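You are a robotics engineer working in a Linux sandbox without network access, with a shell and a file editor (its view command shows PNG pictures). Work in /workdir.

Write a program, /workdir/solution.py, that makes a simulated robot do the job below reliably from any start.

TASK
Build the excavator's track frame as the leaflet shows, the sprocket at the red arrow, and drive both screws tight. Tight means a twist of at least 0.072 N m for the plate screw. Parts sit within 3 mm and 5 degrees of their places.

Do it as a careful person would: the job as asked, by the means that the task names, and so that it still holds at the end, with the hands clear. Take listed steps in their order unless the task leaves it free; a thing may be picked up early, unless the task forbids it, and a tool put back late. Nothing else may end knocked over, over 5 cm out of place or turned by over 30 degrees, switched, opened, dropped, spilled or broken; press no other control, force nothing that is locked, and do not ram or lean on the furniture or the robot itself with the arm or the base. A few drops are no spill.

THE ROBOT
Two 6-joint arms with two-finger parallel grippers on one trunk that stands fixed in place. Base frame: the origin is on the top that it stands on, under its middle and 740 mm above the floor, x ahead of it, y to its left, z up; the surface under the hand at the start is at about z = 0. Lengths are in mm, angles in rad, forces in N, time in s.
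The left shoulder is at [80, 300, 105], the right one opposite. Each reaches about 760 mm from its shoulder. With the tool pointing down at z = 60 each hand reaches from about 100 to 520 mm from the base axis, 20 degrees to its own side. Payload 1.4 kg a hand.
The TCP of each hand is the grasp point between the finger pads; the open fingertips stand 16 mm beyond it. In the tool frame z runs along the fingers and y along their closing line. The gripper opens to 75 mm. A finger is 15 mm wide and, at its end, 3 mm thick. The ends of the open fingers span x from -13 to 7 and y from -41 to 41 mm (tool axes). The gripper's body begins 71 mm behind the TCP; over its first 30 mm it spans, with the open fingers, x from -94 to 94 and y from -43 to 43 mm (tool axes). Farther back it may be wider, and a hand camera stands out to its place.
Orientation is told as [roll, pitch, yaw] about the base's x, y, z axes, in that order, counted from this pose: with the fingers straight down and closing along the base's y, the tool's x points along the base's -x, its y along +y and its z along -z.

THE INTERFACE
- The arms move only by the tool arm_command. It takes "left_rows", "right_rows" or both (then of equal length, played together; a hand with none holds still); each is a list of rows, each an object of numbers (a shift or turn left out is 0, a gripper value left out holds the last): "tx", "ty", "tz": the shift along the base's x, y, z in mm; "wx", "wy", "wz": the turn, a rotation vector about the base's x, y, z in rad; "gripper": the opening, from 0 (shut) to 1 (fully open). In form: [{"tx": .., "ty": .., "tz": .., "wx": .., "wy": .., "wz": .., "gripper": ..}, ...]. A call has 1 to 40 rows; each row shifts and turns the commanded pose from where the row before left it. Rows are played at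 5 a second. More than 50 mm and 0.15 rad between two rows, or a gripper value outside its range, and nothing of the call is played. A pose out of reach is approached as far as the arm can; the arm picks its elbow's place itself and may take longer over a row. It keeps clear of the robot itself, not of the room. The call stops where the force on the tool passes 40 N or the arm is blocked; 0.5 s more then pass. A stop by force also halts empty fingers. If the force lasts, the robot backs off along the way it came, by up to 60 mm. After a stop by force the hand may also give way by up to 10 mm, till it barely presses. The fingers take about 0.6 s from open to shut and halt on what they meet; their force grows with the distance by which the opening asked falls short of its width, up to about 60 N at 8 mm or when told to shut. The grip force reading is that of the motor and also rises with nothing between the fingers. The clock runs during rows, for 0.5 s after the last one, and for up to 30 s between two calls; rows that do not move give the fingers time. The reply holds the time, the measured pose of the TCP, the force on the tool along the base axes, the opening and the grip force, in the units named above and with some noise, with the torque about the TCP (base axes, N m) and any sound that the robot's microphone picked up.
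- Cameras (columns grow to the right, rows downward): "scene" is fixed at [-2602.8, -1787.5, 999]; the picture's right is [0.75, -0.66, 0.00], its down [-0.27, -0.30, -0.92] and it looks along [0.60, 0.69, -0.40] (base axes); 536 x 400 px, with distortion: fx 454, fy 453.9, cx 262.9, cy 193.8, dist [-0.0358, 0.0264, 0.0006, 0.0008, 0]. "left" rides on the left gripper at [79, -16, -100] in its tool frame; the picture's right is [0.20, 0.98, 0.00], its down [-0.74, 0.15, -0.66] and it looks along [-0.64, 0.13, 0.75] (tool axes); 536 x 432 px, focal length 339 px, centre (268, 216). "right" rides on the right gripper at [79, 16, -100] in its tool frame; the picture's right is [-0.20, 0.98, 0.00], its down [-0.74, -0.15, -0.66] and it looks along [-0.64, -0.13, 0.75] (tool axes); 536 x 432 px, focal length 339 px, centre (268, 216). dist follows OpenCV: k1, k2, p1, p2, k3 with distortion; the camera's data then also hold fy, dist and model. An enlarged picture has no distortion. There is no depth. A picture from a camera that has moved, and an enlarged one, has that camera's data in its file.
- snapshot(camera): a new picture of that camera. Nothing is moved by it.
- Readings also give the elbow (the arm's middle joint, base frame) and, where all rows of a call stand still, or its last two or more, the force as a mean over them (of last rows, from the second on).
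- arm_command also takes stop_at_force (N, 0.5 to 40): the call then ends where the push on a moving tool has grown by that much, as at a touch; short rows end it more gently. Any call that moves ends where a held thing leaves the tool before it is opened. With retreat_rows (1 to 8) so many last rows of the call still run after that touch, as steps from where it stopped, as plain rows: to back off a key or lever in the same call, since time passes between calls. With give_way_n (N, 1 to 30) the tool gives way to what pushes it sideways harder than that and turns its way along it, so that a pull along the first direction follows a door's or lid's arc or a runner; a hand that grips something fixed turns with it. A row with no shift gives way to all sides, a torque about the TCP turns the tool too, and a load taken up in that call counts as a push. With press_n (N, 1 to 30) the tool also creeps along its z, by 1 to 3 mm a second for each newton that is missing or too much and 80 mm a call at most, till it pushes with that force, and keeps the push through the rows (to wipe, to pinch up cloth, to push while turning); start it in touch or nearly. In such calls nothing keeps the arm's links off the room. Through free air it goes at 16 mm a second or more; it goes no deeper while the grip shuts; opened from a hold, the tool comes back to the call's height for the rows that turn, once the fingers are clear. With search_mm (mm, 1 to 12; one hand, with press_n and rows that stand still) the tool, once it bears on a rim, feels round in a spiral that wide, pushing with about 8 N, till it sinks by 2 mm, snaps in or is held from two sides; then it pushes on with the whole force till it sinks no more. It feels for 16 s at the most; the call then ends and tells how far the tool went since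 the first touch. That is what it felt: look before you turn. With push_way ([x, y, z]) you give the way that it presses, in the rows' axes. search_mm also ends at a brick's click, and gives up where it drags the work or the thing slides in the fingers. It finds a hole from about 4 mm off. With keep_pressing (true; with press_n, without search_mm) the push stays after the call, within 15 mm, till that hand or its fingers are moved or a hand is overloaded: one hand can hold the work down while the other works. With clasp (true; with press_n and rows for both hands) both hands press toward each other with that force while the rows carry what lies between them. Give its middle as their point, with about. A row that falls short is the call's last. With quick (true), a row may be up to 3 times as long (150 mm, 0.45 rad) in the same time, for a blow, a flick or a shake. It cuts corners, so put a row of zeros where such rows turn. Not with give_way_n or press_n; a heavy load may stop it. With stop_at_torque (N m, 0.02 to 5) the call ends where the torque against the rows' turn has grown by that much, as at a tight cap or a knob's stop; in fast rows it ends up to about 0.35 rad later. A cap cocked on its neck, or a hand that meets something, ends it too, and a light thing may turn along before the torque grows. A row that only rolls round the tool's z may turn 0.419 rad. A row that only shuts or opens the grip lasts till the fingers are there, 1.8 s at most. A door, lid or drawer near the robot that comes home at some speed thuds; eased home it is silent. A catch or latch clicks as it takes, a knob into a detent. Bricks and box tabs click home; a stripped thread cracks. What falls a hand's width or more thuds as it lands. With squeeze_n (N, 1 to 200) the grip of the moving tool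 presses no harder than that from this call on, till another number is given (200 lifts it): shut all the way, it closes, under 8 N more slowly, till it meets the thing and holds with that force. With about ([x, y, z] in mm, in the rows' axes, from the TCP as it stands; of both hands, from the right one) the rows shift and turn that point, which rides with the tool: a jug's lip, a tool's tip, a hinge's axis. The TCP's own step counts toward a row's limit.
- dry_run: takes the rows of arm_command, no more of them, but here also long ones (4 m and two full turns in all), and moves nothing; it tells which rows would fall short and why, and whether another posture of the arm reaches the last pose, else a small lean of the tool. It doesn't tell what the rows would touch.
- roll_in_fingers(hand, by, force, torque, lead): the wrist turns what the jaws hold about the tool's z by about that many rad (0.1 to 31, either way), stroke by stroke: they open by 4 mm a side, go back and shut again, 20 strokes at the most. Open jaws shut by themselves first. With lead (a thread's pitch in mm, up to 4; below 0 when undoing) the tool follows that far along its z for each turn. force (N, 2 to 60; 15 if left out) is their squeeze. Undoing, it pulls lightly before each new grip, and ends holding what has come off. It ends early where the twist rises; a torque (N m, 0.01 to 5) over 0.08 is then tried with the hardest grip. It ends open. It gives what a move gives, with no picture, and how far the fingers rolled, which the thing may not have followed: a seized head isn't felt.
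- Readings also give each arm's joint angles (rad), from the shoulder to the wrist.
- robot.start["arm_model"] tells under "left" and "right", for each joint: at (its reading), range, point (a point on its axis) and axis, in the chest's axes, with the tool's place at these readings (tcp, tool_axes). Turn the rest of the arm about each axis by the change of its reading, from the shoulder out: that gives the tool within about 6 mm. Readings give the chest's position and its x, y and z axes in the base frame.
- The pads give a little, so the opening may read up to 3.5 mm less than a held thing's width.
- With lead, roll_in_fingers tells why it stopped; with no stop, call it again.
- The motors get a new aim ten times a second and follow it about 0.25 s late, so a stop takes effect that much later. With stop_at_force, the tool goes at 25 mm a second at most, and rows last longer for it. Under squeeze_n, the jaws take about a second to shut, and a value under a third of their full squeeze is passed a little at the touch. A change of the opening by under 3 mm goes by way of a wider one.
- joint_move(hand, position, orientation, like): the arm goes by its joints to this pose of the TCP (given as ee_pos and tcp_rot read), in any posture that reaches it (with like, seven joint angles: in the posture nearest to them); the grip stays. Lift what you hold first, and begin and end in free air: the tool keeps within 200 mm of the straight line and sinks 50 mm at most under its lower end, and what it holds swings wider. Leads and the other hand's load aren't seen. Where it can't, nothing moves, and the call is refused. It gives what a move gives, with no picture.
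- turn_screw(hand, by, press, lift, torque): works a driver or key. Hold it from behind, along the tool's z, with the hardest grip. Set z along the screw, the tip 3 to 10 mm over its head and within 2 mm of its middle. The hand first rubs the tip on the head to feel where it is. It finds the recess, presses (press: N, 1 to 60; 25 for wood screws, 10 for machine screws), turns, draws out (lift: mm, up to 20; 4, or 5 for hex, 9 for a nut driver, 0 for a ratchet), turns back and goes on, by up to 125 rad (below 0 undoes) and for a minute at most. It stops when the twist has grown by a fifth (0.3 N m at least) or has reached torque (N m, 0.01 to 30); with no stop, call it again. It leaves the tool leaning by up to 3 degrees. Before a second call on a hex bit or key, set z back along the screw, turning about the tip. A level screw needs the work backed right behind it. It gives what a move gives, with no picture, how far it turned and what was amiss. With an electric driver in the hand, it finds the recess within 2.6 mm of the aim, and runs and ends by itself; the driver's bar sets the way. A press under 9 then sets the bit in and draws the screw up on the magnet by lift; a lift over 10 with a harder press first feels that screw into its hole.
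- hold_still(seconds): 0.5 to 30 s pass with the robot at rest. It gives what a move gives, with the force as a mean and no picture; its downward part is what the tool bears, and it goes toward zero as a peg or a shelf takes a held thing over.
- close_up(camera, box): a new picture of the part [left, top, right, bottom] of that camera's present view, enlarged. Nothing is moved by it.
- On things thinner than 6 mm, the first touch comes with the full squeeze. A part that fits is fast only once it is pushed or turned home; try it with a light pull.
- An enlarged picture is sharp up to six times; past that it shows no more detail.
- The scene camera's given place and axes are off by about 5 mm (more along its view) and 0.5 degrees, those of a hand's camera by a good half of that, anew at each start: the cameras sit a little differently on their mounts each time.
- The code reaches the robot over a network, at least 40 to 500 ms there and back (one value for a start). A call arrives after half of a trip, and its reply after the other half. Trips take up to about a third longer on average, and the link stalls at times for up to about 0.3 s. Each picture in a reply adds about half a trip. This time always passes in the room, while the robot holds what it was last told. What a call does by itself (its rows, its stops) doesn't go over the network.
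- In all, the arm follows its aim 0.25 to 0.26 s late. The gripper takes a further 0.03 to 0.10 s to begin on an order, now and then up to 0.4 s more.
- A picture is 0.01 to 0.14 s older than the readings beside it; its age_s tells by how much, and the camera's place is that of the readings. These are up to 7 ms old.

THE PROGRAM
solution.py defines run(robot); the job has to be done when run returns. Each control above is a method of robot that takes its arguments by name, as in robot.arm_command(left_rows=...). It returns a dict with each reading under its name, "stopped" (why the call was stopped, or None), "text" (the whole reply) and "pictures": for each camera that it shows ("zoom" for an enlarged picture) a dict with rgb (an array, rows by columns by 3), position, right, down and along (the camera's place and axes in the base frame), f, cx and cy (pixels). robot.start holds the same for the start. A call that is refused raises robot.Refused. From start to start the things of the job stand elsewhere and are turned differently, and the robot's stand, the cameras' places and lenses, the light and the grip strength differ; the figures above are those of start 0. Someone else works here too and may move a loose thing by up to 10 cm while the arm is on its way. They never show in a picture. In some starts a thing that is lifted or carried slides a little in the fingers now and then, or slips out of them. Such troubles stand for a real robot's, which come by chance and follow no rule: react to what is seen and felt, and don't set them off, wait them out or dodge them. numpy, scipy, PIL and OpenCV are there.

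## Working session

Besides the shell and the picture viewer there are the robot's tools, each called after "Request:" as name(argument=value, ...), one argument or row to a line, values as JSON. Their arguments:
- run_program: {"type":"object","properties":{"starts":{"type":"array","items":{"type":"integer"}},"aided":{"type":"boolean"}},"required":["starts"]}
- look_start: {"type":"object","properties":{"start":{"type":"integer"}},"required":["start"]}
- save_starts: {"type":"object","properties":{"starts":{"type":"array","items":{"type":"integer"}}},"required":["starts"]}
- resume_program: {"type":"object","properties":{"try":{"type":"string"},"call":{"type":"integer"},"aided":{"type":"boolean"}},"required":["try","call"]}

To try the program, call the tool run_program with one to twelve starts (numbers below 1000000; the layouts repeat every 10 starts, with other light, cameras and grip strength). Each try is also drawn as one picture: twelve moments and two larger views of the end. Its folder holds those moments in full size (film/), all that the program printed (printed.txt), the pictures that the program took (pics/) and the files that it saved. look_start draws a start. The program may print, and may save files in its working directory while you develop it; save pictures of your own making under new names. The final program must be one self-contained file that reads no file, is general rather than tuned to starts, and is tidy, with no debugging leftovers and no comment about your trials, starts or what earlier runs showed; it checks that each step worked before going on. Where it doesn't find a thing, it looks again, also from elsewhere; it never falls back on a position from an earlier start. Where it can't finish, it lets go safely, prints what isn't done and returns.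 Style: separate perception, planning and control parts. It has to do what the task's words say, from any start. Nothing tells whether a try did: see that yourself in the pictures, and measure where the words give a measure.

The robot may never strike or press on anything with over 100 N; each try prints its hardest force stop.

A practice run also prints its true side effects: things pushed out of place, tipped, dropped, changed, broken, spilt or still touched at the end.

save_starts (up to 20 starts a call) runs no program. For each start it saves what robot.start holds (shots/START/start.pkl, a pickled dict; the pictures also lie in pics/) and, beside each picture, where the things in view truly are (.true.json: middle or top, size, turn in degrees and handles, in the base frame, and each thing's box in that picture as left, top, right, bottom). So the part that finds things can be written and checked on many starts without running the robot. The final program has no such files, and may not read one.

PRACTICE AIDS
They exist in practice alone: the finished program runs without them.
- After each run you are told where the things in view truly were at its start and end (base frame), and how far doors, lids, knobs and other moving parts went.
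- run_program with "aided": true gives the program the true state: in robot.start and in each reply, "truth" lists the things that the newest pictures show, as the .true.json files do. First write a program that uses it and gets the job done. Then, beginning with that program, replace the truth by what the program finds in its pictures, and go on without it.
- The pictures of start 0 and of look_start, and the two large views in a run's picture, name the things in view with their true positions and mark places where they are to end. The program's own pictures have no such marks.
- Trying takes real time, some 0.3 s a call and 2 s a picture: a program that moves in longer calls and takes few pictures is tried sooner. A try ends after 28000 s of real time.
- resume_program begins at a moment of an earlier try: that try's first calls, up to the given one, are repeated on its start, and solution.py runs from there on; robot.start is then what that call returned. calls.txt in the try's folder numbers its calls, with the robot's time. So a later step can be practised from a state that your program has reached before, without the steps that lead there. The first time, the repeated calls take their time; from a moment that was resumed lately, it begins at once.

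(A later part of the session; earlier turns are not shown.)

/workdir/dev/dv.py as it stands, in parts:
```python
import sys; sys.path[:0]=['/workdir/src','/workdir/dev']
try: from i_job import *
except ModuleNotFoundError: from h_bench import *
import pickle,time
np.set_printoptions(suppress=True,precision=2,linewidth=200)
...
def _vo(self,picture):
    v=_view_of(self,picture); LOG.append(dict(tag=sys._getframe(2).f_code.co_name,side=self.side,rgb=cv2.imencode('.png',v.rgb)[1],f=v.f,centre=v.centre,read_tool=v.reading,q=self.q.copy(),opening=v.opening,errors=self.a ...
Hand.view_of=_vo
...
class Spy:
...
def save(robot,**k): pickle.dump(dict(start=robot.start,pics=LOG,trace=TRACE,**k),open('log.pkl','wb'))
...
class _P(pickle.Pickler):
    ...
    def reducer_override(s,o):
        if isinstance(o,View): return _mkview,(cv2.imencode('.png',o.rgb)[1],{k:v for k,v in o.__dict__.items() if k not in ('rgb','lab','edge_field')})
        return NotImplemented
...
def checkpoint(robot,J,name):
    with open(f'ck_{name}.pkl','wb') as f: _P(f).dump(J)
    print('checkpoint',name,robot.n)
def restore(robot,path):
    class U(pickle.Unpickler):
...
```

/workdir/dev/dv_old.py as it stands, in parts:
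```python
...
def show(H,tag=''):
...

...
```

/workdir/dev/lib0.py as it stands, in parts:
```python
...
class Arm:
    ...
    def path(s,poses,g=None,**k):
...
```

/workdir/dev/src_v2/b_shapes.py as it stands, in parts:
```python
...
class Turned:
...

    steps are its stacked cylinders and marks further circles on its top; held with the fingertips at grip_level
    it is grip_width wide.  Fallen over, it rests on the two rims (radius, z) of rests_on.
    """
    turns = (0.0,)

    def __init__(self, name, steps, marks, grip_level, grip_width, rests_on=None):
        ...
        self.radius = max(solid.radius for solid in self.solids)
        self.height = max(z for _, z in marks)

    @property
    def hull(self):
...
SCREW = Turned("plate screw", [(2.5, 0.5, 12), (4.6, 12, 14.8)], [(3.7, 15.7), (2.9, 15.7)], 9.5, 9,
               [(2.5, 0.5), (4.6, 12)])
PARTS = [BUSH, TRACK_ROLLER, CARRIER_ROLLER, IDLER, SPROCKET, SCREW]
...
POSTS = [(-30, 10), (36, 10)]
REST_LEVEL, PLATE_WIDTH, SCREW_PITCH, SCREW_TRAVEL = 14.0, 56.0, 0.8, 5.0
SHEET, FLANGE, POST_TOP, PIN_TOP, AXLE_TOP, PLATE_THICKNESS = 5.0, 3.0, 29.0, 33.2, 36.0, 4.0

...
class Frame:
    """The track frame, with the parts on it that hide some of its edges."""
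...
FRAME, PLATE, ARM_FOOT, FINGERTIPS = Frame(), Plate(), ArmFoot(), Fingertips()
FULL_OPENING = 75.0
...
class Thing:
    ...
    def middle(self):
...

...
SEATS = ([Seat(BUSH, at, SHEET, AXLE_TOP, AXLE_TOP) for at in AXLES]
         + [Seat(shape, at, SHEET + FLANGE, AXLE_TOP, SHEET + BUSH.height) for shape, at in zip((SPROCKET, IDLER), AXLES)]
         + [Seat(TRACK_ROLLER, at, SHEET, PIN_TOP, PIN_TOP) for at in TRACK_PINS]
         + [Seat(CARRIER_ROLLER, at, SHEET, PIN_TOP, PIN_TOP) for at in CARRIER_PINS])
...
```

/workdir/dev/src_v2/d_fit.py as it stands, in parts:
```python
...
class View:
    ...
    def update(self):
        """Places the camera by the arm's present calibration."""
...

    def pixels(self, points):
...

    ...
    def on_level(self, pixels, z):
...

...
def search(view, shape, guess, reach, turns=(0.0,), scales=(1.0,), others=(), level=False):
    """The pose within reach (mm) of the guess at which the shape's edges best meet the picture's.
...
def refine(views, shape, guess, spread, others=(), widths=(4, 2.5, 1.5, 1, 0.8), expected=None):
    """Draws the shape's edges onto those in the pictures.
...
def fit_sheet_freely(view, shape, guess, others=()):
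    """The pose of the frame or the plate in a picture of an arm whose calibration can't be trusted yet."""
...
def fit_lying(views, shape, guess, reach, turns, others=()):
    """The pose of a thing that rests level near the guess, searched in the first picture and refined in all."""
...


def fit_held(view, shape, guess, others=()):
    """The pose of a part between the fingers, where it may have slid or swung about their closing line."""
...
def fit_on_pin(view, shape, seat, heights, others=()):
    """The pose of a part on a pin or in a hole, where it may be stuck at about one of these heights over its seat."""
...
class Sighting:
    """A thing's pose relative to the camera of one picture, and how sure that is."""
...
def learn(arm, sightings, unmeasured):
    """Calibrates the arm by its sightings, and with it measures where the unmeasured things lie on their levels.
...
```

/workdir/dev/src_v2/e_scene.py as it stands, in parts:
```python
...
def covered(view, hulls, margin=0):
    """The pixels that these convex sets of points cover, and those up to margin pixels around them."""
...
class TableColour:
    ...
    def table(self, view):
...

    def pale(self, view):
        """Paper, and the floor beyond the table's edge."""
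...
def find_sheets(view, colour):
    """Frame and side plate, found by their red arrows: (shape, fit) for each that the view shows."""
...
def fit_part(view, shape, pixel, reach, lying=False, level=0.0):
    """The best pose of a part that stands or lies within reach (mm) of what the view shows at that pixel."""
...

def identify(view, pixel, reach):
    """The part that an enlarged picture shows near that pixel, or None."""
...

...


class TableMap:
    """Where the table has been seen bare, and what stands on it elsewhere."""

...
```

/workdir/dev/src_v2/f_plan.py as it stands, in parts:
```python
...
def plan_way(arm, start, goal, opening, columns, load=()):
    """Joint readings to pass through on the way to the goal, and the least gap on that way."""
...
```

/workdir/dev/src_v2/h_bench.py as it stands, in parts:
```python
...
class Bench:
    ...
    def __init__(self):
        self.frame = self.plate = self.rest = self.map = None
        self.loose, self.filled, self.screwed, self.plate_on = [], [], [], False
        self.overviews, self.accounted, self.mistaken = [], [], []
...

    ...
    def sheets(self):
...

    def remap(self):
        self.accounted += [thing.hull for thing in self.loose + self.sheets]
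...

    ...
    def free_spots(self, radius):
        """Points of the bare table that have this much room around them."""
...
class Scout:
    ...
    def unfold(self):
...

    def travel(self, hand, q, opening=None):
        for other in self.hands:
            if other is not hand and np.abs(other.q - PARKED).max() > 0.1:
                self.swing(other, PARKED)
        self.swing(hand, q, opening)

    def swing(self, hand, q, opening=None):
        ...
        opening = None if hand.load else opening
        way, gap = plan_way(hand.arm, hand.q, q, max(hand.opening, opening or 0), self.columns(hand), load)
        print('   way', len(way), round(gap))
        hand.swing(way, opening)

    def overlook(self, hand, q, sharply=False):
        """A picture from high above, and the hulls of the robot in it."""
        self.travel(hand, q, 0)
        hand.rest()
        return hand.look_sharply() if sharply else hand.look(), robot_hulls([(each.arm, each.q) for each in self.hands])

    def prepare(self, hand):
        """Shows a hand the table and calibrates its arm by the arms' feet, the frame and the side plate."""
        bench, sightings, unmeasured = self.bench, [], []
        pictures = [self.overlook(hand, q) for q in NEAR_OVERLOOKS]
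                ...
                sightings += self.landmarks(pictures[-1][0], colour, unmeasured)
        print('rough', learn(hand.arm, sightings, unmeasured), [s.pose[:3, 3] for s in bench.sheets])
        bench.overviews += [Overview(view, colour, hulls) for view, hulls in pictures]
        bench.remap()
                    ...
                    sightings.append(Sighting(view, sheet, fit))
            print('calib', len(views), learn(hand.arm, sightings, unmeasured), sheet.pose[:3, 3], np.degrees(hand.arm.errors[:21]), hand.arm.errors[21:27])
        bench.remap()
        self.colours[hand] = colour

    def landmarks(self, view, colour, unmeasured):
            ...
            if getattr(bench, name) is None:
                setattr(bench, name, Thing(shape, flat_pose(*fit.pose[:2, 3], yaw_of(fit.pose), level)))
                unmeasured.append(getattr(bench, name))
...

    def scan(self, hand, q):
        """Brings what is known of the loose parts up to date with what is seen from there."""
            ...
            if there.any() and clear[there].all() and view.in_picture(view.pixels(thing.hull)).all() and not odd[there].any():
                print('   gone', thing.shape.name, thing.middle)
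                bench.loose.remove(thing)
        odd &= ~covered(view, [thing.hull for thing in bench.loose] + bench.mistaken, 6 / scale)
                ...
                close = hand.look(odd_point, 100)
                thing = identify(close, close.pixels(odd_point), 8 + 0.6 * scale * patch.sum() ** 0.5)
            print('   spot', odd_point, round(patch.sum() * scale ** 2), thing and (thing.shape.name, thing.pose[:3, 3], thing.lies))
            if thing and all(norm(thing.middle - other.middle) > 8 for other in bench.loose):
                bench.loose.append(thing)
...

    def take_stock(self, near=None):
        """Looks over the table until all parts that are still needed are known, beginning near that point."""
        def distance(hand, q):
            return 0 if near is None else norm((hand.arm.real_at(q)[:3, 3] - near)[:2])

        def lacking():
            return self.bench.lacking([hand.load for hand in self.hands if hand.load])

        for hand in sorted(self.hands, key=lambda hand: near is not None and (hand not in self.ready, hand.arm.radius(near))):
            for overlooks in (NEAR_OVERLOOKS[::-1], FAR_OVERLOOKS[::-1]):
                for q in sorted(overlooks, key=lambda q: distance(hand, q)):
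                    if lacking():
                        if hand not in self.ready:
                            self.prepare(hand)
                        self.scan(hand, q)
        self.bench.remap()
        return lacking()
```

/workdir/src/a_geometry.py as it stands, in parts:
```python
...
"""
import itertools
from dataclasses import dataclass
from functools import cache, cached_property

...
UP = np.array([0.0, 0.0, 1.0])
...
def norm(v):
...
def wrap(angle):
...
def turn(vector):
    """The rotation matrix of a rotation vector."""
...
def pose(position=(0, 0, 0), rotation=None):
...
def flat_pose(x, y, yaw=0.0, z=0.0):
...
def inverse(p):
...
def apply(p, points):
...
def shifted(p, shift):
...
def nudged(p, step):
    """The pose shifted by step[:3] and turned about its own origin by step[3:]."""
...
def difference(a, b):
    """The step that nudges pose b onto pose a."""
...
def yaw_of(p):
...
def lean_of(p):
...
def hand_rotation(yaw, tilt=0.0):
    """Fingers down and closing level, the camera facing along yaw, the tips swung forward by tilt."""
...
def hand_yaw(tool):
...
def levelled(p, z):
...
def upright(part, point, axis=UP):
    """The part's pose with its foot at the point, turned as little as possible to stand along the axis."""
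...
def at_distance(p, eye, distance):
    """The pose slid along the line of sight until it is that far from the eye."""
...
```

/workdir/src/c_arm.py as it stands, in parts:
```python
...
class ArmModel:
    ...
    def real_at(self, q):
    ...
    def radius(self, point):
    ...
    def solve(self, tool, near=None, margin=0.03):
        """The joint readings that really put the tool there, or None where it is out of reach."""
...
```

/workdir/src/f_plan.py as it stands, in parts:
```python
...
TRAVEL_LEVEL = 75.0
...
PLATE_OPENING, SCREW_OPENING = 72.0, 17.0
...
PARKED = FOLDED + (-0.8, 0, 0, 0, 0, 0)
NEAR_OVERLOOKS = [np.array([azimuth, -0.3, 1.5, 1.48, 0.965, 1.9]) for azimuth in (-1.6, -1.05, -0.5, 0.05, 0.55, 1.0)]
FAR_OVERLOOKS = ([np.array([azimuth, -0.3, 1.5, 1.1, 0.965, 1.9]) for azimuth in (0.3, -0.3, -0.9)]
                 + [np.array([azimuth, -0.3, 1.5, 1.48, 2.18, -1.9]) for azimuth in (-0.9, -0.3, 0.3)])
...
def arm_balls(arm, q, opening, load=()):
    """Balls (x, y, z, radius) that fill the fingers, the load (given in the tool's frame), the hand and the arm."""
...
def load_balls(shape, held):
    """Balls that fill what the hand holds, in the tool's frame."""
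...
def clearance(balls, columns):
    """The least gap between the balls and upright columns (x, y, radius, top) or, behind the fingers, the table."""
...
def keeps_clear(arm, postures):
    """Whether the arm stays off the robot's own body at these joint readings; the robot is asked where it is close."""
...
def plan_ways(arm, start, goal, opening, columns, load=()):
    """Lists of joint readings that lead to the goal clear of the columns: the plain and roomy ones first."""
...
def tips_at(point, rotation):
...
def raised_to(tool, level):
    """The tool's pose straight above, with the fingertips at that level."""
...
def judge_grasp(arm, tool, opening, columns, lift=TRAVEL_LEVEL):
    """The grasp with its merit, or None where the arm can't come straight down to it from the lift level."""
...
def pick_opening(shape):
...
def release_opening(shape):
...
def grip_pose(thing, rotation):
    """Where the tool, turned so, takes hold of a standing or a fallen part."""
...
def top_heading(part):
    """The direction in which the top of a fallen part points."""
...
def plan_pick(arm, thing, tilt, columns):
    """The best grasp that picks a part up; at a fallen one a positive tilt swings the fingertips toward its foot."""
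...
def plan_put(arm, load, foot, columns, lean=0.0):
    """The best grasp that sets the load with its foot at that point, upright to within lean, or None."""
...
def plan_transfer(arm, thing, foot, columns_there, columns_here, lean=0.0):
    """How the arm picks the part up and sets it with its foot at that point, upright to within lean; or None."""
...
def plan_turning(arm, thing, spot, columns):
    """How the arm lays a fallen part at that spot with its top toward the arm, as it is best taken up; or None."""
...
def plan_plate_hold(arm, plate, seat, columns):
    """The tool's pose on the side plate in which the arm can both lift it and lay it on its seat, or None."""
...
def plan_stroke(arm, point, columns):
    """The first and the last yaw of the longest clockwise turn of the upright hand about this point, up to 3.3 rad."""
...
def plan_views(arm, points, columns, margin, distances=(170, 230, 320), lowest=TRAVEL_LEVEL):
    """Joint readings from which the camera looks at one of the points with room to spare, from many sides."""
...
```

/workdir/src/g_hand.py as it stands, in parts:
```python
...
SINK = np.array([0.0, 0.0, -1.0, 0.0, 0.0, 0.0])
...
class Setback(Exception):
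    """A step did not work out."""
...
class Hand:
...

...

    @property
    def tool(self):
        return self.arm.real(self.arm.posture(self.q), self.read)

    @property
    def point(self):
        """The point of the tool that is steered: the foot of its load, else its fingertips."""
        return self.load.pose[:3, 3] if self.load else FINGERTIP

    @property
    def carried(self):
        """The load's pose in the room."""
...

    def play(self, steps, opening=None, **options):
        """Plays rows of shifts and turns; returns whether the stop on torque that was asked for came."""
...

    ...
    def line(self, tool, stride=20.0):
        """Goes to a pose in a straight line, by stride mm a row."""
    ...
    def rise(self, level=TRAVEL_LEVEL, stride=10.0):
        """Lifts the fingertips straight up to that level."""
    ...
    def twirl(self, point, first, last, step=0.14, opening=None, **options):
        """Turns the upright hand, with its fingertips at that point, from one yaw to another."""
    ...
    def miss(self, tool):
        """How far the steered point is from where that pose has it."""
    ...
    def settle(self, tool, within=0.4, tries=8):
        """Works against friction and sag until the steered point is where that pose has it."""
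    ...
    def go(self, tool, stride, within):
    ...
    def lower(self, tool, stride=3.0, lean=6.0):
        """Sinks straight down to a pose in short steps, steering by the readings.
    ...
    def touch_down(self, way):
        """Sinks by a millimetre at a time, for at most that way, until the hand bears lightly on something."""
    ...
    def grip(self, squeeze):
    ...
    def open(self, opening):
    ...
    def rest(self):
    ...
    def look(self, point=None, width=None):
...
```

```bash
cd /workdir/src; python - <<'E'
s=open('e_scene.py').read()
a=s.index('def identify('); b=s.index('class TableMap')
s=s[:a]+'''def identify(view, colour, pixel, reach):
    """The part that an enlarged picture shows near that pixel, on the table or in the screw block; or None."""
    def located(shape, lying):
        fit = fit_part(view, shape, pixel, reach, lying)
        if fit.share < 0.62 or fit.count < 25:
            return None
        hull, scale = Thing(shape, fit.pose).hull, norm(fit.pose[:3, 3] - view.eye) / view.f
        around = covered(view, [hull], 5 / scale) & ~covered(view, [hull], 1.5 / scale)
        if colour.table(view)[around].mean() > 0.4:
            return shape, fit
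        if shape is SCREW and not lying and colour.pale(view)[around].mean() < 0.3:
            return shape, fit_part(view, shape, view.pixels(hull.mean(0)), 4, level=BLOCK_LEVEL)
        return None

    for lying in (False, True):
        found = list(filter(None, (located(shape, lying) for shape in PARTS if shape.rests_on or not lying)))
        if found:
            shape, fit = max(found, key=lambda item: item[1].count * item[1].share ** 2)
            return Thing(shape, fit.pose)
    return None


'''+s[b:]
open('e_scene.py','w').write(s)
s=open('b_shapes.py').read()
s=s.replace("REST_LEVEL, PLATE_WIDTH, SCREW_PITCH, SCREW_TRAVEL = 14.0, 56.0, 0.8, 5.0\n","REST_LEVEL, BLOCK_LEVEL, PLATE_WIDTH = 14.0, 12.0, 56.0\nSCREW_LENGTH, SCREW_PITCH, SCREW_TRAVEL = 12.0, 0.8, 5.0\n")
open('b_shapes.py','w').write(s)

s=open('h_bench.py').read()
s=s.replace('''        way, gap = plan_way(hand.arm, hand.q, q, max(hand.opening, opening or 0), self.columns(hand), load)
        print('   way', len(way), round(gap))
        hand.swing(way, opening)
''','''        ways = plan_ways(hand.arm, hand.q, q, max(hand.opening, opening or 0), self.columns(hand), load)
        way = next(filter(hand.would_pass, ways), None)
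        if way is None:
            raise Setback(f"the {hand.side} arm has no free way")
        hand.swing(way, opening)
''')
s=s.replace('''    def travel(self, hand, q, opening=None):
        for other in self.hands:
            if other is not hand and np.abs(other.q - PARKED).max() > 0.1:
                self.swing(other, PARKED)
        self.swing(hand, q, opening)
''','''    def park(self, but=None):
        for hand in self.hands:
            if hand is not but and np.abs(hand.q - PARKED).max() > 0.1:
                self.swing(hand, PARKED)

    def travel(self, hand, q, opening=None):
        self.park(but=hand)
        self.swing(hand, q, opening)
''')
s=s.replace('''        print('rough', learn(hand.arm, sightings, unmeasured), [s.pose[:3, 3] for s in bench.sheets])
''','''        learn(hand.arm, sightings, unmeasured)
''')
s=s.replace('''            print('calib', len(views), learn(hand.arm, sightings, unmeasured), sheet.pose[:3, 3], np.degrees(hand.arm.errors[:21]), hand.arm.errors[21:27])
''','''            learn(hand.arm, sightings, unmeasured)
''')
s=s.replace('''                print('   gone', thing.shape.name, thing.middle)
''','')
s=s.replace('''            print('   spot', odd_point, round(patch.sum() * scale ** 2), thing and (thing.shape.name, thing.pose[:3, 3], thing.lies))
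''','')
s=s.replace("identify(close, close.pixels(odd_point), 8","identify(close, overview.colour, close.pixels(odd_point), 8")
s=s.replace("norm(thing.middle - other.middle) > 8","norm((thing.middle - other.middle)[:2]) > 8")
s=s.replace('flat_pose(*fit.pose[:2, 3], yaw_of(fit.pose), level)','levelled(fit.pose, level)')
s=s.replace('''                self.travel(hand, q, 0)
                hand.rest()
                view = hand.look(point, 240)
                fit = fit_sheet_freely(view, sheet.shape, sheet.pose)
                if fit.share > 0.7:
                    sightings.append(Sighting(view, sheet, fit))
''','''                with suppress(Setback):
                    view = self.look_from(hand, q, point, 240)
                    fit = fit_sheet_freely(view, sheet.shape, sheet.pose)
                    if fit.share > 0.7:
                        sightings.append(Sighting(view, sheet, fit))
''')
s=s.replace('''    def overlook(self, hand, q, sharply=False):''','''    def look_from(self, hand, q, point=None, width=None):
        self.travel(hand, q, 0)
        hand.rest()
        return hand.look(point, width)

    def overlook(self, hand, q, sharply=False):''')
s=s.replace('''    def take_stock(self, near=None):
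        """Looks over the table until all parts that are still needed are known, beginning near that point."""
        def distance(hand, q):
            return 0 if near is None else norm((hand.arm.real_at(q)[:3, 3] - near)[:2])

        def lacking():
            return self.bench.lacking([hand.load for hand in self.hands if hand.load])

        for hand in sorted(self.hands, key=lambda hand: near is not None and (hand not in self.ready, hand.arm.radius(near))):
            for overlooks in (NEAR_OVERLOOKS[::-1], FAR_OVERLOOKS[::-1]):
                for q in sorted(overlooks, key=lambda q: distance(hand, q)):
                    if lacking():
                        if hand not in self.ready:
                            self.prepare(hand)
                        self.scan(hand, q)
        self.bench.remap()
        return lacking()
''','''    def take_stock(self, near=None):
        """Looks over the table until all parts that are still needed are known, beginning near that point."""
        def distance(hand, q):
            return 0 if near is None else norm((hand.arm.real_at(q)[:3, 3] - near)[:2])

        for hand in sorted(self.hands, key=lambda hand: near is not None and (hand not in self.ready, hand.arm.radius(near))):
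            for overlooks in (NEAR_OVERLOOKS[::-1], FAR_OVERLOOKS[::-1]):
                for q in sorted(overlooks, key=lambda q: distance(hand, q)):
                    if self.bench.lacking([each.load for each in self.hands if each.load]):
                        if hand not in self.ready:
                            self.prepare(hand)
                        self.scan(hand, q)
        self.bench.remap()

    def looks_at(self, hand, point, distance):
        """Pictures of that point from about that far, each from another side."""
        views = plan_views(hand.arm, [point], self.columns(hand), 25, (distance, 0.75 * distance))
        for q, _ in views[:3] + views[3::7]:
            with suppress(Setback):
                if keeps_clear(hand.arm, [q]):
                    yield self.look_from(hand, q)

    def find_again(self, hand, sheet):
        """Measures where the frame or the plate lies after it may have been moved."""
        level = sheet.pose[2, 3]
        for view in itertools.islice(self.looks_at(hand, sheet.pose[:3, 3], 320), 4):
            guess = search(view, sheet.shape, levelled(sheet.pose, level), 115, np.radians(np.arange(-40, 41, 2.5)), level=True)[0]
            fits = [fit_sheet_freely(view, sheet.shape, guess)]
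            fits += [fit for shape, fit in find_sheets(view, self.colours[hand]) if shape.name == sheet.shape.name]
            fit = max(fits, key=lambda fit: fit.share * fit.count)
            if fit.share > 0.65 and fit.count > 60:
                sheet.pose = fit.pose if sheet.shape is PLATE else levelled(fit.pose, 0.0)
                return
        raise Setback(f"the {sheet.shape.name} isn't to be seen")
''')
open('h_bench.py','w').write(s)
s=open('a_geometry.py').read()
s=s.replace("import itertools\n","import itertools\nfrom contextlib import suppress\n")
open('a_geometry.py','w').write(s)
E
cat > i_job.py <<'E'
from h_bench import *
# ======================================================================================================
# Control: picking parts up and getting them to where they belong
# ======================================================================================================


def poised(load, tool, foot, axis=UP):
    """The pose close to that of the tool in which the load stands along the axis with its foot at that point."""
    return upright(tool @ load.pose, foot, axis) @ inverse(load.pose)


class Handler(Scout):
    """Picks loose parts up, sets them down and hands them on from arm to arm."""

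    def __init__(self, robot):
        super().__init__(robot)
        self.hand, self.last_place = self.hands[0], None

    def pick(self, hand, thing, grasp):
        shape, tool = thing.shape, grasp.tool
        self.hand, self.last_place = hand, thing.middle
        self.travel(hand, grasp.postures[0], pick_opening(shape))
        self.bench.loose.remove(thing)
        for height, reach, within in ((45, 20, 3.0), (6, 4, 0.5)):
            hand.go(raised_to(tool, thing.hull[:, 2].max() + height), 12, within)
            view = hand.look(thing.middle, 2 * (max(shape.radius, 12 * thing.lies) + reach) + 25)
            fit = fit_lying([view], shape, thing.pose, reach, np.radians(np.arange(-24, 25, 6)) if thing.lies else shape.turns)
            if not fit.good:
                raise Setback(f"the {shape.name} isn't where it was seen")
            swing = turn(UP * (top_heading(fit.pose) - top_heading(thing.pose)) * thing.lies)
            thing.pose = fit.pose if thing.lies else upright(fit.pose, fit.pose[:3, 3])
            tool = grip_pose(thing, swing @ tool[:3, :3])
        if hand.lower(tool) > 3:
            raise Setback(f"something is in the way at the {shape.name}")
        held = inverse(hand.tool) @ thing.pose
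        held[1, 3] = 0
        hand.grip(30)
        hand.load = Thing(shape, held)
        if not hand.holds:
            raise Setback(f"the fingers missed the {shape.name}")
        hand.rise()

    def measure_load(self, hand, others=(), keep_depth=False):
        """Measures how the part sits between the fingers; returns the picture."""
        shape = hand.load.shape
        view = hand.look(apply(hand.carried, UP * shape.height / 3), 2 * shape.radius + 34)
        fit = fit_held(view, shape, hand.carried, others)
        if not fit.good:
            raise Setback(f"the {shape.name} isn't seen between the fingers")
        seen = at_distance(fit.pose, view.eye, norm(hand.carried[:3, 3] - view.eye)) if keep_depth else fit.pose
        hand.load.pose = inverse(view.tool) @ seen
        return view

    def set_down(self, hand, grasp):
        """Sets the load on the table at that grasp; it then has to be found anew."""
        def aim(height):
            return shifted(grasp.tool, (height - apply(grasp.tool @ load.pose, load.shape.hull)[:, 2].min()) * UP)

        load = hand.load
        self.travel(hand, grasp.postures[0])
        hand.go(aim(8), 10, 1.0)
        hand.lower(aim(-0.5), lean=3.0)
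        self.last_place = hand.carried[:3, 3]
        hand.open(pick_opening(load.shape))
        hand.rise(stride=6)

    def spots(self, near):
        """Free places on the table where a part can be left for either arm, the handiest first."""
        spots = self.bench.free_spots(38)
        reach = [np.abs(np.linalg.norm(spots - hand.arm.base, axis=1) - 330) for hand in self.ready]
        return spots[np.argsort(np.max(reach, axis=0) + 0.1 * np.linalg.norm(spots - near, axis=1))][:90:3]

    def put_aside(self, hand):
        """Stands the load on a free place."""
        for spot in self.spots(hand.carried[:3, 3]):
            if put := plan_put(hand.arm, hand.load, spot, self.columns(hand), hand.load.shape.safe_lean):
                return self.set_down(hand, put)
        raise Setback(f"there is no place to leave the {hand.load.shape.name}")

    def transfer(self, hand, thing, foot, lean=0.0):
        return plan_transfer(hand.arm, thing, foot, self.columns(hand, thing.middle), self.columns(hand, foot), lean)

    def direct_route(self, things, foot):
        """The hand, part and transfer that best bring one of these parts straight to that point, or None."""
        for hand in self.ready:
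            if any(hand.arm.radius(thing.middle) < 640 for thing in things):
                self.park(but=hand)
                routes = [(hand, thing, transfer) for thing in things if (transfer := self.transfer(hand, thing, foot))]
                if routes:
                    return max(routes, key=lambda route: route[2].merit)
        return None

    def relay_route(self, things, foot):
        """The hand, part and transfer that bring one of these parts to where it can be taken on from, or None."""
        self.park()
        movers = [(hand, thing) for thing in things for hand in self.ready
                  if any(plan_pick(hand.arm, thing, tilt, self.columns(hand, thing.middle)) for tilt in (0, 0.3, 0.6, 0.7))]
        spots = [spot for spot in self.spots(foot) if movers]
        handy = (spot for spot in spots
                 if any(self.transfer(hand, Thing(things[0].shape, pose(spot)), foot) for hand in self.ready))
        for spot, (hand, thing) in itertools.product(itertools.islice(handy, 5), movers):
            if transfer := self.transfer(hand, thing, spot, thing.shape.safe_lean * thing.lies):
                return hand, thing, transfer
        for spot, (hand, thing) in itertools.product(spots[:8], movers):
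            if thing.lies and (transfer := plan_turning(hand.arm, thing, spot, self.columns(hand, thing.middle))):
                return hand, thing, transfer
        return None

    def fetch(self, shape, foot):
        """Gets a part of that shape into a hand, over that point; returns the hand and the grasp that sets it there."""
        bench = self.bench
        for _ in range(6):
            if load := self.hand.load:
                put = load.shape is shape and plan_put(self.hand.arm, load, foot, self.columns(self.hand, foot))
                if put:
                    self.travel(self.hand, put.postures[0])
                    return self.hand, put
                self.put_aside(self.hand)
            self.take_stock(self.last_place)
            things = [thing for thing in bench.loose if thing.shape is shape]
            if not things:
                bench.mistaken.clear()
                raise Setback(f"no {shape.name} is to be seen")
            if route := self.direct_route(things, foot):
                self.pick(*route[:2], route[2].pick)
            elif route := self.relay_route(things, foot):
                self.pick(*route[:2], route[2].pick)
                self.set_down(route[0], route[2].put)
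            elif len(self.ready) < len(self.hands):
                self.prepare(self.hands[1])
            else:
                bench.mistaken += [thing.hull for thing in things]
                bench.loose = [thing for thing in bench.loose if thing not in things]
        raise Setback(f"no {shape.name} can be brought to its place")


# ======================================================================================================
# The job
# ======================================================================================================

ATTEMPTS = 6


class Builder(Handler):
    """Takes the leaflet's steps in their order."""

    def steps(self):
        """Each step as its name and the function that takes it."""
        yield "finding the frame and the parts", self.survey
        for number, seat in enumerate(SEATS, 1):
            yield f"fitting part {number} ({seat.shape.name})", partial(self.mount, seat)
        yield "laying the side plate on", self.lay_plate
        for number, post in enumerate(POSTS, 1):
            yield f"setting screw {number}", partial(self.set_screw, post)
        for number, post in enumerate(POSTS, 1):
            yield f"driving screw {number}", partial(self.drive_screw, post)
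        yield "trying screw 1 once more", partial(self.drive_screw, POSTS[0])

    def build(self):
        """Takes all steps; returns the names of those that aren't done."""
        steps = list(self.steps())
        while steps and self.persist(*steps[0]):
            steps.pop(0)
        self.withdraw()
        return [name for name, _ in steps]

    def persist(self, name, step):
        for attempt in range(ATTEMPTS):
            try:
                if attempt:
                    self.recover()
                step()
                return True
            except Setback as setback:
                print(f"Setback in {name}: {setback}")
        return False

    def free_hands(self):
        """Opens fingers that are down and hold nothing, and lifts both hands."""
        for hand in self.hands:
            hand.rest()
            if not hand.holds and apply(hand.tool, FINGERTIP)[2] < TRAVEL_LEVEL - 10:
                hand.open(min(hand.opening + 6, FULL_OPENING))
            hand.load = hand.load if hand.holds else None
            hand.rise(stride=5)

    def recover(self):
        """Gets clear after a setback, and looks where the frame and the plate are now."""
        bench = self.bench
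        if self.hand.load:
            self.last_place = self.hand.carried[:3, 3]
            if self.hand.load.shape is PLATE:
                bench.plate = Thing(PLATE, levelled(self.hand.carried, REST_LEVEL))
        self.free_hands()
        if self.hand.load and self.hand.load.shape is PLATE:
            bench.plate = None
        if self.hand in self.ready:
            for sheet in bench.sheets[bench.plate_on:]:
                self.find_again(self.hand, sheet)

    def withdraw(self):
        """Leaves what a hand still holds on the table, and parks both arms."""
        with suppress(Setback):
            self.free_hands()
            if self.hand.load and self.hand.load.shape is PLATE:
                self.lay_plate_down(self.hand, self.bench.rest)
            elif self.hand.load:
                self.put_aside(self.hand)
        with suppress(Setback):
            self.park()

    def survey(self):
        if not self.ready:
            self.unfold()
        for hand in self.hands:
            if len(self.bench.sheets) < 2 or not self.ready:
                self.prepare(hand)
        if len(self.bench.sheets) < 2:
            raise Setback("the frame or the side plate isn't to be seen")
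        self.take_stock()

    def measure(self, hand, sheet, close=None):
        """Measures the frame or the plate under the hand, in a wide picture and a close one from the same place."""
        others = [(hand.load.shape, hand.carried)] if hand.load else []
        views = [hand.look()] + [close] * bool(close)
        fit = fit_lying(views, sheet.shape, sheet.pose, 10, np.radians(np.arange(-4.5, 5, 1.5)), others)
        if not fit.good:
            raise Setback(f"the {sheet.shape.name} isn't where it was")
        sheet.pose = fit.pose
        if self.bench.plate_on:
            self.bench.frame.pose = levelled(fit.pose, 0.0)

    def mount(self, seat):
        """Slides a part down its pin."""
        def aim(level):
            return poised(hand.load, put.tool, apply(frame.pose, (*seat.at, level)), frame.pose[:3, 2])

        bench, frame, shape = self.bench, self.bench.frame, seat.shape
        if seat in bench.filled:
            return self.check_seat(self.hand, seat)
        frame.pose = levelled(frame.pose, 0.0)
        hand, put = self.fetch(shape, apply(frame.pose, (*seat.at, seat.level)))
        hand.go(aim(seat.pin_top + 14), 8, 1.5)
        self.measure(hand, frame, self.measure_load(hand))
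        hand.go(aim(seat.pin_top + 3), 8, 0.6)
        for _ in range(5):
            hand.go(aim(seat.entry + 3), 4, 0.5)
            self.measure(hand, frame, self.measure_load(hand))
            hand.settle(aim(seat.entry + 2))
            if hand.lower(aim(seat.entry - 5), 2.0) < 1:
                break
        else:
            raise Setback(f"the {shape.name} doesn't go over its pin")
        hand.lower(aim(seat.level + 0.5), 5.0)
        hand.open(release_opening(shape))
        bench.fill(seat)
        hand.rise(55, 8)
        self.check_seat(hand, seat)

    def check_seat(self, hand, seat):
        """Looks whether a part is down on its seat; one that isn't counts as loose again."""
        bench, place = self.bench, self.bench.frame.pose @ seat.pose
        others = [(other.shape, bench.frame.pose @ other.pose) for other in bench.filled if other.at != seat.at]
        view = hand.look(apply(place, UP * 14), 2 * seat.shape.radius + 50)
        fit = fit_on_pin(view, seat.shape, place, (0, 4, 8, 13, 18, 23), others)
        hand.rise()
        if fit.good and fit.pose[2, 3] - place[2, 3] < 2.5:
            return
        bench.empty(seat)
        self.last_place = place[:3, 3]
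        if fit.good:
            bench.loose.append(Thing(seat.shape, fit.pose))
        raise Setback(f"the {seat.shape.name} isn't down on its seat")

    def lift_plate(self):
        bench, plate = self.bench, self.bench.plate
        seat = levelled(bench.frame.pose, POST_TOP)
        for hand in self.hands:
            if hand not in self.ready:
                self.prepare(hand)
            self.park(but=hand)
            hold = plan_plate_hold(hand.arm, plate.pose, seat, self.columns(hand, plate=False))
            if hold is not None:
                break
        else:
            raise Setback("no arm can both lift the side plate and lay it on")
        self.hand = hand
        self.travel(hand, hand.arm.solve(raised_to(plate.pose @ hold, TRAVEL_LEVEL)), PLATE_OPENING)
        for height in (28, 10):
            hand.go(shifted(plate.pose @ hold, (height + 2) * UP), 10, 0.6)
            self.measure(hand, plate)
        if hand.lower(plate.pose @ hold) > 2.5:
            raise Setback("something is in the way at the side plate")
        held = inverse(hand.tool) @ plate.pose
        hand.grip(60)
        hand.load = Thing(PLATE, held)
        if not hand.holds:
            raise Setback("the fingers missed the side plate")
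        bench.plate, bench.rest = None, plate.pose if bench.rest is None else bench.rest
        hand.rise(stride=6)

    def lay_plate_down(self, hand, place):
        tool = place @ inverse(hand.load.pose)
        self.travel(hand, hand.arm.solve(raised_to(tool, TRAVEL_LEVEL)))
        hand.go(shifted(tool, 10 * UP), 8, 1.0)
        hand.lower(tool)
        hand.open(PLATE_OPENING)
        self.bench.plate = Thing(PLATE, place)
        hand.rise()

    def lay_plate(self):
        """Lays the side plate over all pins, arrow over arrow."""
        def aim(level, aside=0.0):
            return frame.pose @ pose((0, aside, level)) @ inverse(hand.load.pose)

        def roomy(aside):
            grasp = judge_grasp(hand.arm, aim(48, aside), PLATE_WIDTH, columns, 50)
            return (grasp and keeps_clear(hand.arm, grasp.postures)
                    and clearance(arm_balls(hand.arm, grasp.postures[1], PLATE_WIDTH, load_balls(PLATE, hand.load.pose)), columns) > 6)

        bench, frame = self.bench, self.bench.frame
        if not self.hand.load:
            self.lift_plate()
        hand, columns = self.hand, self.columns(self.hand)
        frame.pose = levelled(frame.pose, 0.0)
        sides = [next(filter(roomy, (75 * side, 60 * side, 45 * side)), None) for side in (-1, 1)]
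        sides = list(filter(None, sides)) or [0.0]
        self.travel(hand, hand.arm.solve(aim(TRAVEL_LEVEL, sides[0])))
        for _ in range(3):
            hand.rise(48)
            seen = []
            for aside in sides:
                hand.line(aim(48, aside), 15)
                hand.rest()
                self.measure_plate_in_hand(hand)
                self.measure(hand, frame)
                seen.append(frame.pose)
            frame.pose = nudged(seen[0], difference(seen[-1], seen[0]) / 2)
            hand.line(aim(44), 10)
            for _ in range(3):
                hand.go(aim(AXLE_TOP + 3), 4, 0.4)
                if hand.lower(aim(POST_TOP), 2.0) < 2:
                    return self.release_plate(hand)
        raise Setback("the side plate doesn't go over the pins")

    def measure_plate_in_hand(self, hand):
        view = hand.look()
        guess = search(view, PLATE, hand.carried, 12, np.radians(np.arange(-4, 5)))[0]
        fit = refine([view], PLATE, guess, [3] * 3 + [0.04] * 3)
        if not fit.good:
            raise Setback("the side plate isn't seen between the fingers")
        hand.load.pose = inverse(view.tool) @ fit.pose

    def release_plate(self, hand):
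        bench = self.bench
        bench.plate = Thing(PLATE, hand.carried)
        hand.open(PLATE_OPENING)
        hand.rise(stride=8)
        self.measure(hand, bench.plate)
        off = difference(bench.plate.pose, bench.frame.pose @ pose(POST_TOP * UP))
        if off[2] > 3.5 or norm(off[:2]) > 3:
            raise Setback("the side plate isn't down on the posts")
        bench.plate_on = True

    def set_screw(self, post):
        """Sets a screw through the plate into its post."""
        def aim(height, aside=0.0):
            return poised(hand.load, put.tool, apply(plate.pose, (post[0], post[1] + aside, PLATE_THICKNESS + height)))

        def height_of(point):
            return apply(inverse(plate.pose), point)[2] - PLATE_THICKNESS

        bench, plate = self.bench, self.bench.plate
        hand, put = self.fetch(SCREW, apply(plate.pose, (*post, -2)))
        hand.go(aim(8, -6), 8, 1.0)
        self.measure(hand, plate, self.measure_load(hand))
        hand.line(aim(3, -6), 8)
        if not hand.touch_down(12):
            raise Setback("the screw doesn't meet the plate")
        view = self.measure_load(hand)
        self.measure(hand, plate, view)
        foot = hand.carried[:3, 3]
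        distance = norm(foot - view.eye) * height_of(view.eye) / (height_of(view.eye) - height_of(foot))
        hand.load.pose = inverse(hand.tool) @ at_distance(hand.carried, view.eye, distance)
        for _ in range(10):
            hand.play([-2.5 * SINK])
            hand.line(aim(2.5), 3)
            self.measure(hand, plate, self.measure_load(hand, keep_depth=True))
            hand.settle(aim(1.5), 0.5)
            hand.play([SINK * (height_of(hand.carried[:3, 3]) + 2.5) / 4] * 4)
            hand.play([SINK])
            if height_of(hand.carried[:3, 3]) < -1.5:
                hand.lower(aim(SCREW_TRAVEL - SCREW_LENGTH), 2.0, 3.0)
                self.measure_load(hand, [(PLATE, plate.pose)], keep_depth=True)
                if height_of(hand.carried[:3, 3]) < -3:
                    break
                hand.play([-2.5 * SINK] * 2)
        else:
            raise Setback("the screw doesn't go into its hole")
        hand.open(SCREW_OPENING)
        hand.line(shifted(hand.tool, 6 * UP), 3)
        gap = self.gap_under_head(hand, post, (SCREW_TRAVEL, 7, 9))
        hand.rise()
        if gap is None:
            self.last_place = apply(plate.pose, (*post, 0))
            raise Setback("the screw doesn't stand in its hole")
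        bench.screwed[post] = gap

    def gap_under_head(self, hand, post, guesses):
        """Measures the plate and how high a screw's head stands over it; None where the screw isn't seen."""
        plate = self.bench.plate
        close = hand.look(apply(plate.pose, (*post, PLATE_THICKNESS + guesses[0])), 40)
        self.measure(hand, plate, close)
        home = plate.pose @ pose((*post, PLATE_THICKNESS - SCREW_LENGTH))
        fit = fit_on_pin(close, SCREW, home, guesses, [(PLATE, plate.pose)])
        return float(fit.pose[2, 3] - home[2, 3]) if fit.good else None

    def drive_screw(self, post):
        """Turns a screw in with the fingertips, stroke by stroke, until twice in a row its twist stops the hand."""
        def over_post(height):
            return apply(plate.pose, (*post, PLATE_THICKNESS + height))

        def grip_height():
            return max(bench.screwed[post] - 0.5, 1.0)

        bench, plate = self.bench, self.bench.plate
        for hand in self.ready:
            self.park(but=hand)
            first, last = plan_stroke(hand.arm, over_post(1), self.columns(hand, over_post(1)))
            if first - last > 0.5:
                break
        else:
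            raise Setback("no hand has room to turn the screw")
        self.hand, rotation, stops = hand, hand_rotation(first), 0
        self.travel(hand, hand.arm.solve(tips_at(over_post(TRAVEL_LEVEL - POST_TOP), rotation)), SCREW_OPENING)
        hand.go(tips_at(over_post(14), rotation), 10, 1.5)
        self.measure(hand, plate)
        for _ in range(int(60 / (first - last)) + 6):
            hand.go(tips_at(over_post(grip_height() + 1), rotation), 3, 1.5)
            gap = self.gap_under_head(hand, post, [bench.screwed[post]])
            bench.screwed[post] = bench.screwed[post] if gap is None else gap
            if stops >= 2 and bench.screwed[post] < 1:
                return hand.rise()
            hand.settle(tips_at(over_post(grip_height()), rotation), 0.7)
            hand.grip(20)
            if hand.opening < 5:
                raise Setback("the fingers missed the screw's head")
            stopped = hand.twirl(over_post(grip_height()), first, last, 0.05 if stops else 0.14, stop_at_torque=0.1)
            stops = stops + 1 if stopped else 0
            reached = first - 1.6 + wrap(hand_yaw(hand.tool) - first + 1.6)
            bench.screwed[post] = max(0.0, bench.screwed[post] - SCREW_PITCH * (first - reached) / (2 * np.pi))
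            hand.open(SCREW_OPENING)
            hand.play([-1.5 * SINK])
            hand.twirl(over_post(grip_height() + 1.5), reached, first)
        raise Setback("the screw doesn't get tight")


def run(robot):
    undone = Builder(robot).build()
    print("Not done: " + "; ".join(undone) + "." if undone else "The track frame is built and both screws are tight.")
E
python - <<'E'
def sub(path, a, b, count=1):
    s=open(path).read()
    assert a in s, (path, a)
    open(path,'w').write(s.replace(a,b,count))
sub('a_geometry.py','cache, cached_property','cache, cached_property, partial')
sub('b_shapes.py','''        self.height = max(z for _, z in marks)
''','''        self.height = max(z for _, z in marks)
        self.safe_lean = 0.3 if self.solids[0].radius > 5 else 0.0
''')
sub('b_shapes.py','''Fallen over, it rests on the two rims (radius, z) of rests_on.
''','''Fallen over, it rests on the two rims (radius, z) of rests_on; let go with a lean
    of up to safe_lean, it rights itself.
''')
sub('g_hand.py','''    def play(self, steps''','''    @property
    def holds(self):
        """Whether the fingers are as far apart as their load asks."""
        if not self.load:
            return False
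        shape = self.load.shape
        return abs(self.opening - PLATE_WIDTH) < 5 if shape is PLATE else 2 < self.opening < 2 * shape.radius + 3

    def play(self, steps''')
sub('h_bench.py','''self.loose, self.filled, self.screwed, self.plate_on = [], [], [], False''','''self.loose, self.filled, self.screwed, self.plate_on = [], [], {}, False''')
sub('h_bench.py','''    def remap(self):''','''    def fill(self, seat):
        self.filled.append(seat)
        self.frame.shape = Frame(self.filled)

    def empty(self, seat):
        self.filled.remove(seat)
        self.frame.shape = Frame(self.filled)

    def remap(self):''')
E
cat > ../dev/build.py <<'E'
import glob,re,sys
out=[]
for f in sorted(glob.glob('/workdir/src/[a-z]_*.py')):
    s=re.sub(r'^from [a-z]_\w+ import \*\n','',open(f).read(),flags=re.M)
    out.append(s.strip('\n')+'\n')
open('/workdir/dev/built.py','w').write('\n\n'.join(out))
if len(sys.argv)>1: open('/workdir/solution.py','w').write('\n\n'.join(out))
E
cd ../dev; python build.py; python -c "import built"; python -m pyflakes built.py 2>&1 | head; wc built.py
```

```text
python3.13: No module named pyflakes
  2261  12533 107531 built.py
```

```bash
cd /workdir/dev; df -h /workdir | tail -1; du -sh ../runs; python - <<'E'
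s=open('dv.py').read()
s=s.replace('''try: from i_job import *
except ModuleNotFoundError: from h_bench import *
''','''import built
from built import *
''')
s=s.replace("(cv2.imencode('.png',o.rgb)[1],{k:v for k,v in o.__dict__.items() if k not in ('rgb','lab','edge_field')})","(o.__dict__.setdefault('_jpg',None) is None and o.__dict__.update(_jpg=cv2.imencode('.jpg',o.rgb,[1,93])[1]) or o._jpg,{k:v for k,v in o.__dict__.items() if k not in ('rgb','lab','edge_field','_jpg')})")
s=s.replace("    print('checkpoint',name,robot.n)\n","")
s+='''
# ---- tracing
def fmt(p): return f"{np.round(p[:3,3],1)} lean {np.degrees(lean_of(p)):.1f} yaw {np.degrees(yaw_of(p)):.1f}"
def wrapf(name,show):
    f=getattr(built,name)
    def g(*a,**k):
        r=f(*a,**k); m=show(r,*a,**k)
        if m: print('   ',name,m)
        return r
    setattr(built,name,g)
def wrapm(cls,name,show,before=None):
    f=getattr(cls,name)
    def g(self,*a,**k):
        if before: print(before(self,*a,**k))
        r=f(self,*a,**k); m=show and show(r,self,*a,**k)
        if m: print('   ',name,m)
        return r
    g.__name__=name; setattr(cls,name,g)
def trace():
    sf=lambda r,shape: f"{shape.name} {fmt(r.pose)} share {r.share:.2f} n {r.count}"
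    wrapf('fit_lying',lambda r,v,shape,*a,**k: sys._getframe(2).f_code.co_name!='fit_part' and sf(r,shape))
    wrapf('fit_held',lambda r,v,shape,g,*a,**k: f"{shape.name} moved {np.round(v.tool[:3,:3].T@(r.pose-g)[:3,3],1)} lean {np.degrees(lean_of(r.pose)):.1f} share {r.share:.2f} n {r.count}")
    wrapf('fit_on_pin',lambda r,v,shape,seat,*a,**k: f"{shape.name} off {np.round((r.pose-seat)[:3,3],1)} lean {np.degrees(lean_of(r.pose)):.1f} share {r.share:.2f} n {r.count}")
    wrapf('identify',lambda r,v,c,px,reach: f"{r.shape.name} {fmt(r.pose)}" if r else f"none at {v.on_level(px,10).round()}")
    wrapf('learn',lambda r,arm,s,u: f"{np.round(r,1)} {[fmt(t.pose) for t in u]} base {arm.errors[21:24].round(1)}")
    wrapf('plan_stroke',lambda r,*a: f"{r[0]-r[1]:.2f}")
    wrapf('plan_plate_hold',lambda r,*a: 'none' if r is None else f"{r[:3,3].round()} {np.degrees(np.pi-lean_of(r)):.0f}")
    route=lambda r,*a: 'none' if not r else f"{r[0].side} {r[1].middle.round()} lies {r[1].lies} pick q {r[2].pick.postures[1].round(2)} gap {r[2].pick.gap:.0f} tilt {np.pi-lean_of(r[2].pick.tool):.2f} put q {r[2].put.postures[1].round(2)} gap {r[2].put.gap:.0f} at {r[2].put.tool[:3,3].round()}"
    wrapm(Handler,'direct_route',route); wrapm(Handler,'relay_route',route)
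    wrapm(Hand,'lower',lambda r,h,tool,*a,**k: f"left {r:.1f} miss {h.miss(tool).round(1)} F {h.push}")
    wrapm(Hand,'grip',lambda r,h,*a: sys._getframe(2).f_code.co_name!='drive_screw' and f"opening {h.opening}")
    wrapm(Hand,'twirl',lambda r,h,*a,**k: k and f"stop {r} twist {h.twist} opening {h.opening}")
    wrapm(Hand,'would_pass',lambda r,h,way,then=(): not r and not len(then) and f"no {np.round(way,2).tolist()}")
    wrapm(Scout,'prepare',None,lambda s,h: f'  prepare {h.side}')
    wrapm(Scout,'find_again',lambda r,s,h,sheet: fmt(sheet.pose))
def develop(robot,resume=None,step=0,stop=None):
    robot=Spy(robot); t0=time.time(); trace()
    J=restore(robot,f'{resume}/ck_{step}.pkl') if resume else Builder(robot)
    steps=list(J.steps())[:stop]; persist=Builder.persist; k=[step]
    def p(self,name,f):
        checkpoint(robot,self,k[0]); print(f"== {k[0]} {name} call {robot.n} sim {max(getattr(h,'time',0) for h in self.hands)} real {time.time()-t0:.0f}"); k[0]+=1
        return persist(self,name,f)
    Builder.persist=p; Builder.steps=lambda self: steps[step:]
    try: undone=J.build()
    finally: save(robot)
    print('UNDONE',undone,'sim',max(h.time for h in J.hands),'real',round(time.time()-t0))
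'''
s=s.replace("tag=sys._getframe(2).f_code.co_name","tag=sys._getframe(2).f_code.co_name")
open('dv.py','w').write(s)
E
cat > ../solution.py <<'E'
import sys; sys.path.insert(0,'/workdir/dev')
from dv import *
def run(robot): develop(robot)
E
python -c "import dv"
```

```text
/dev/vda        252G  2.4G   79G   3% /
938M	../runs
```

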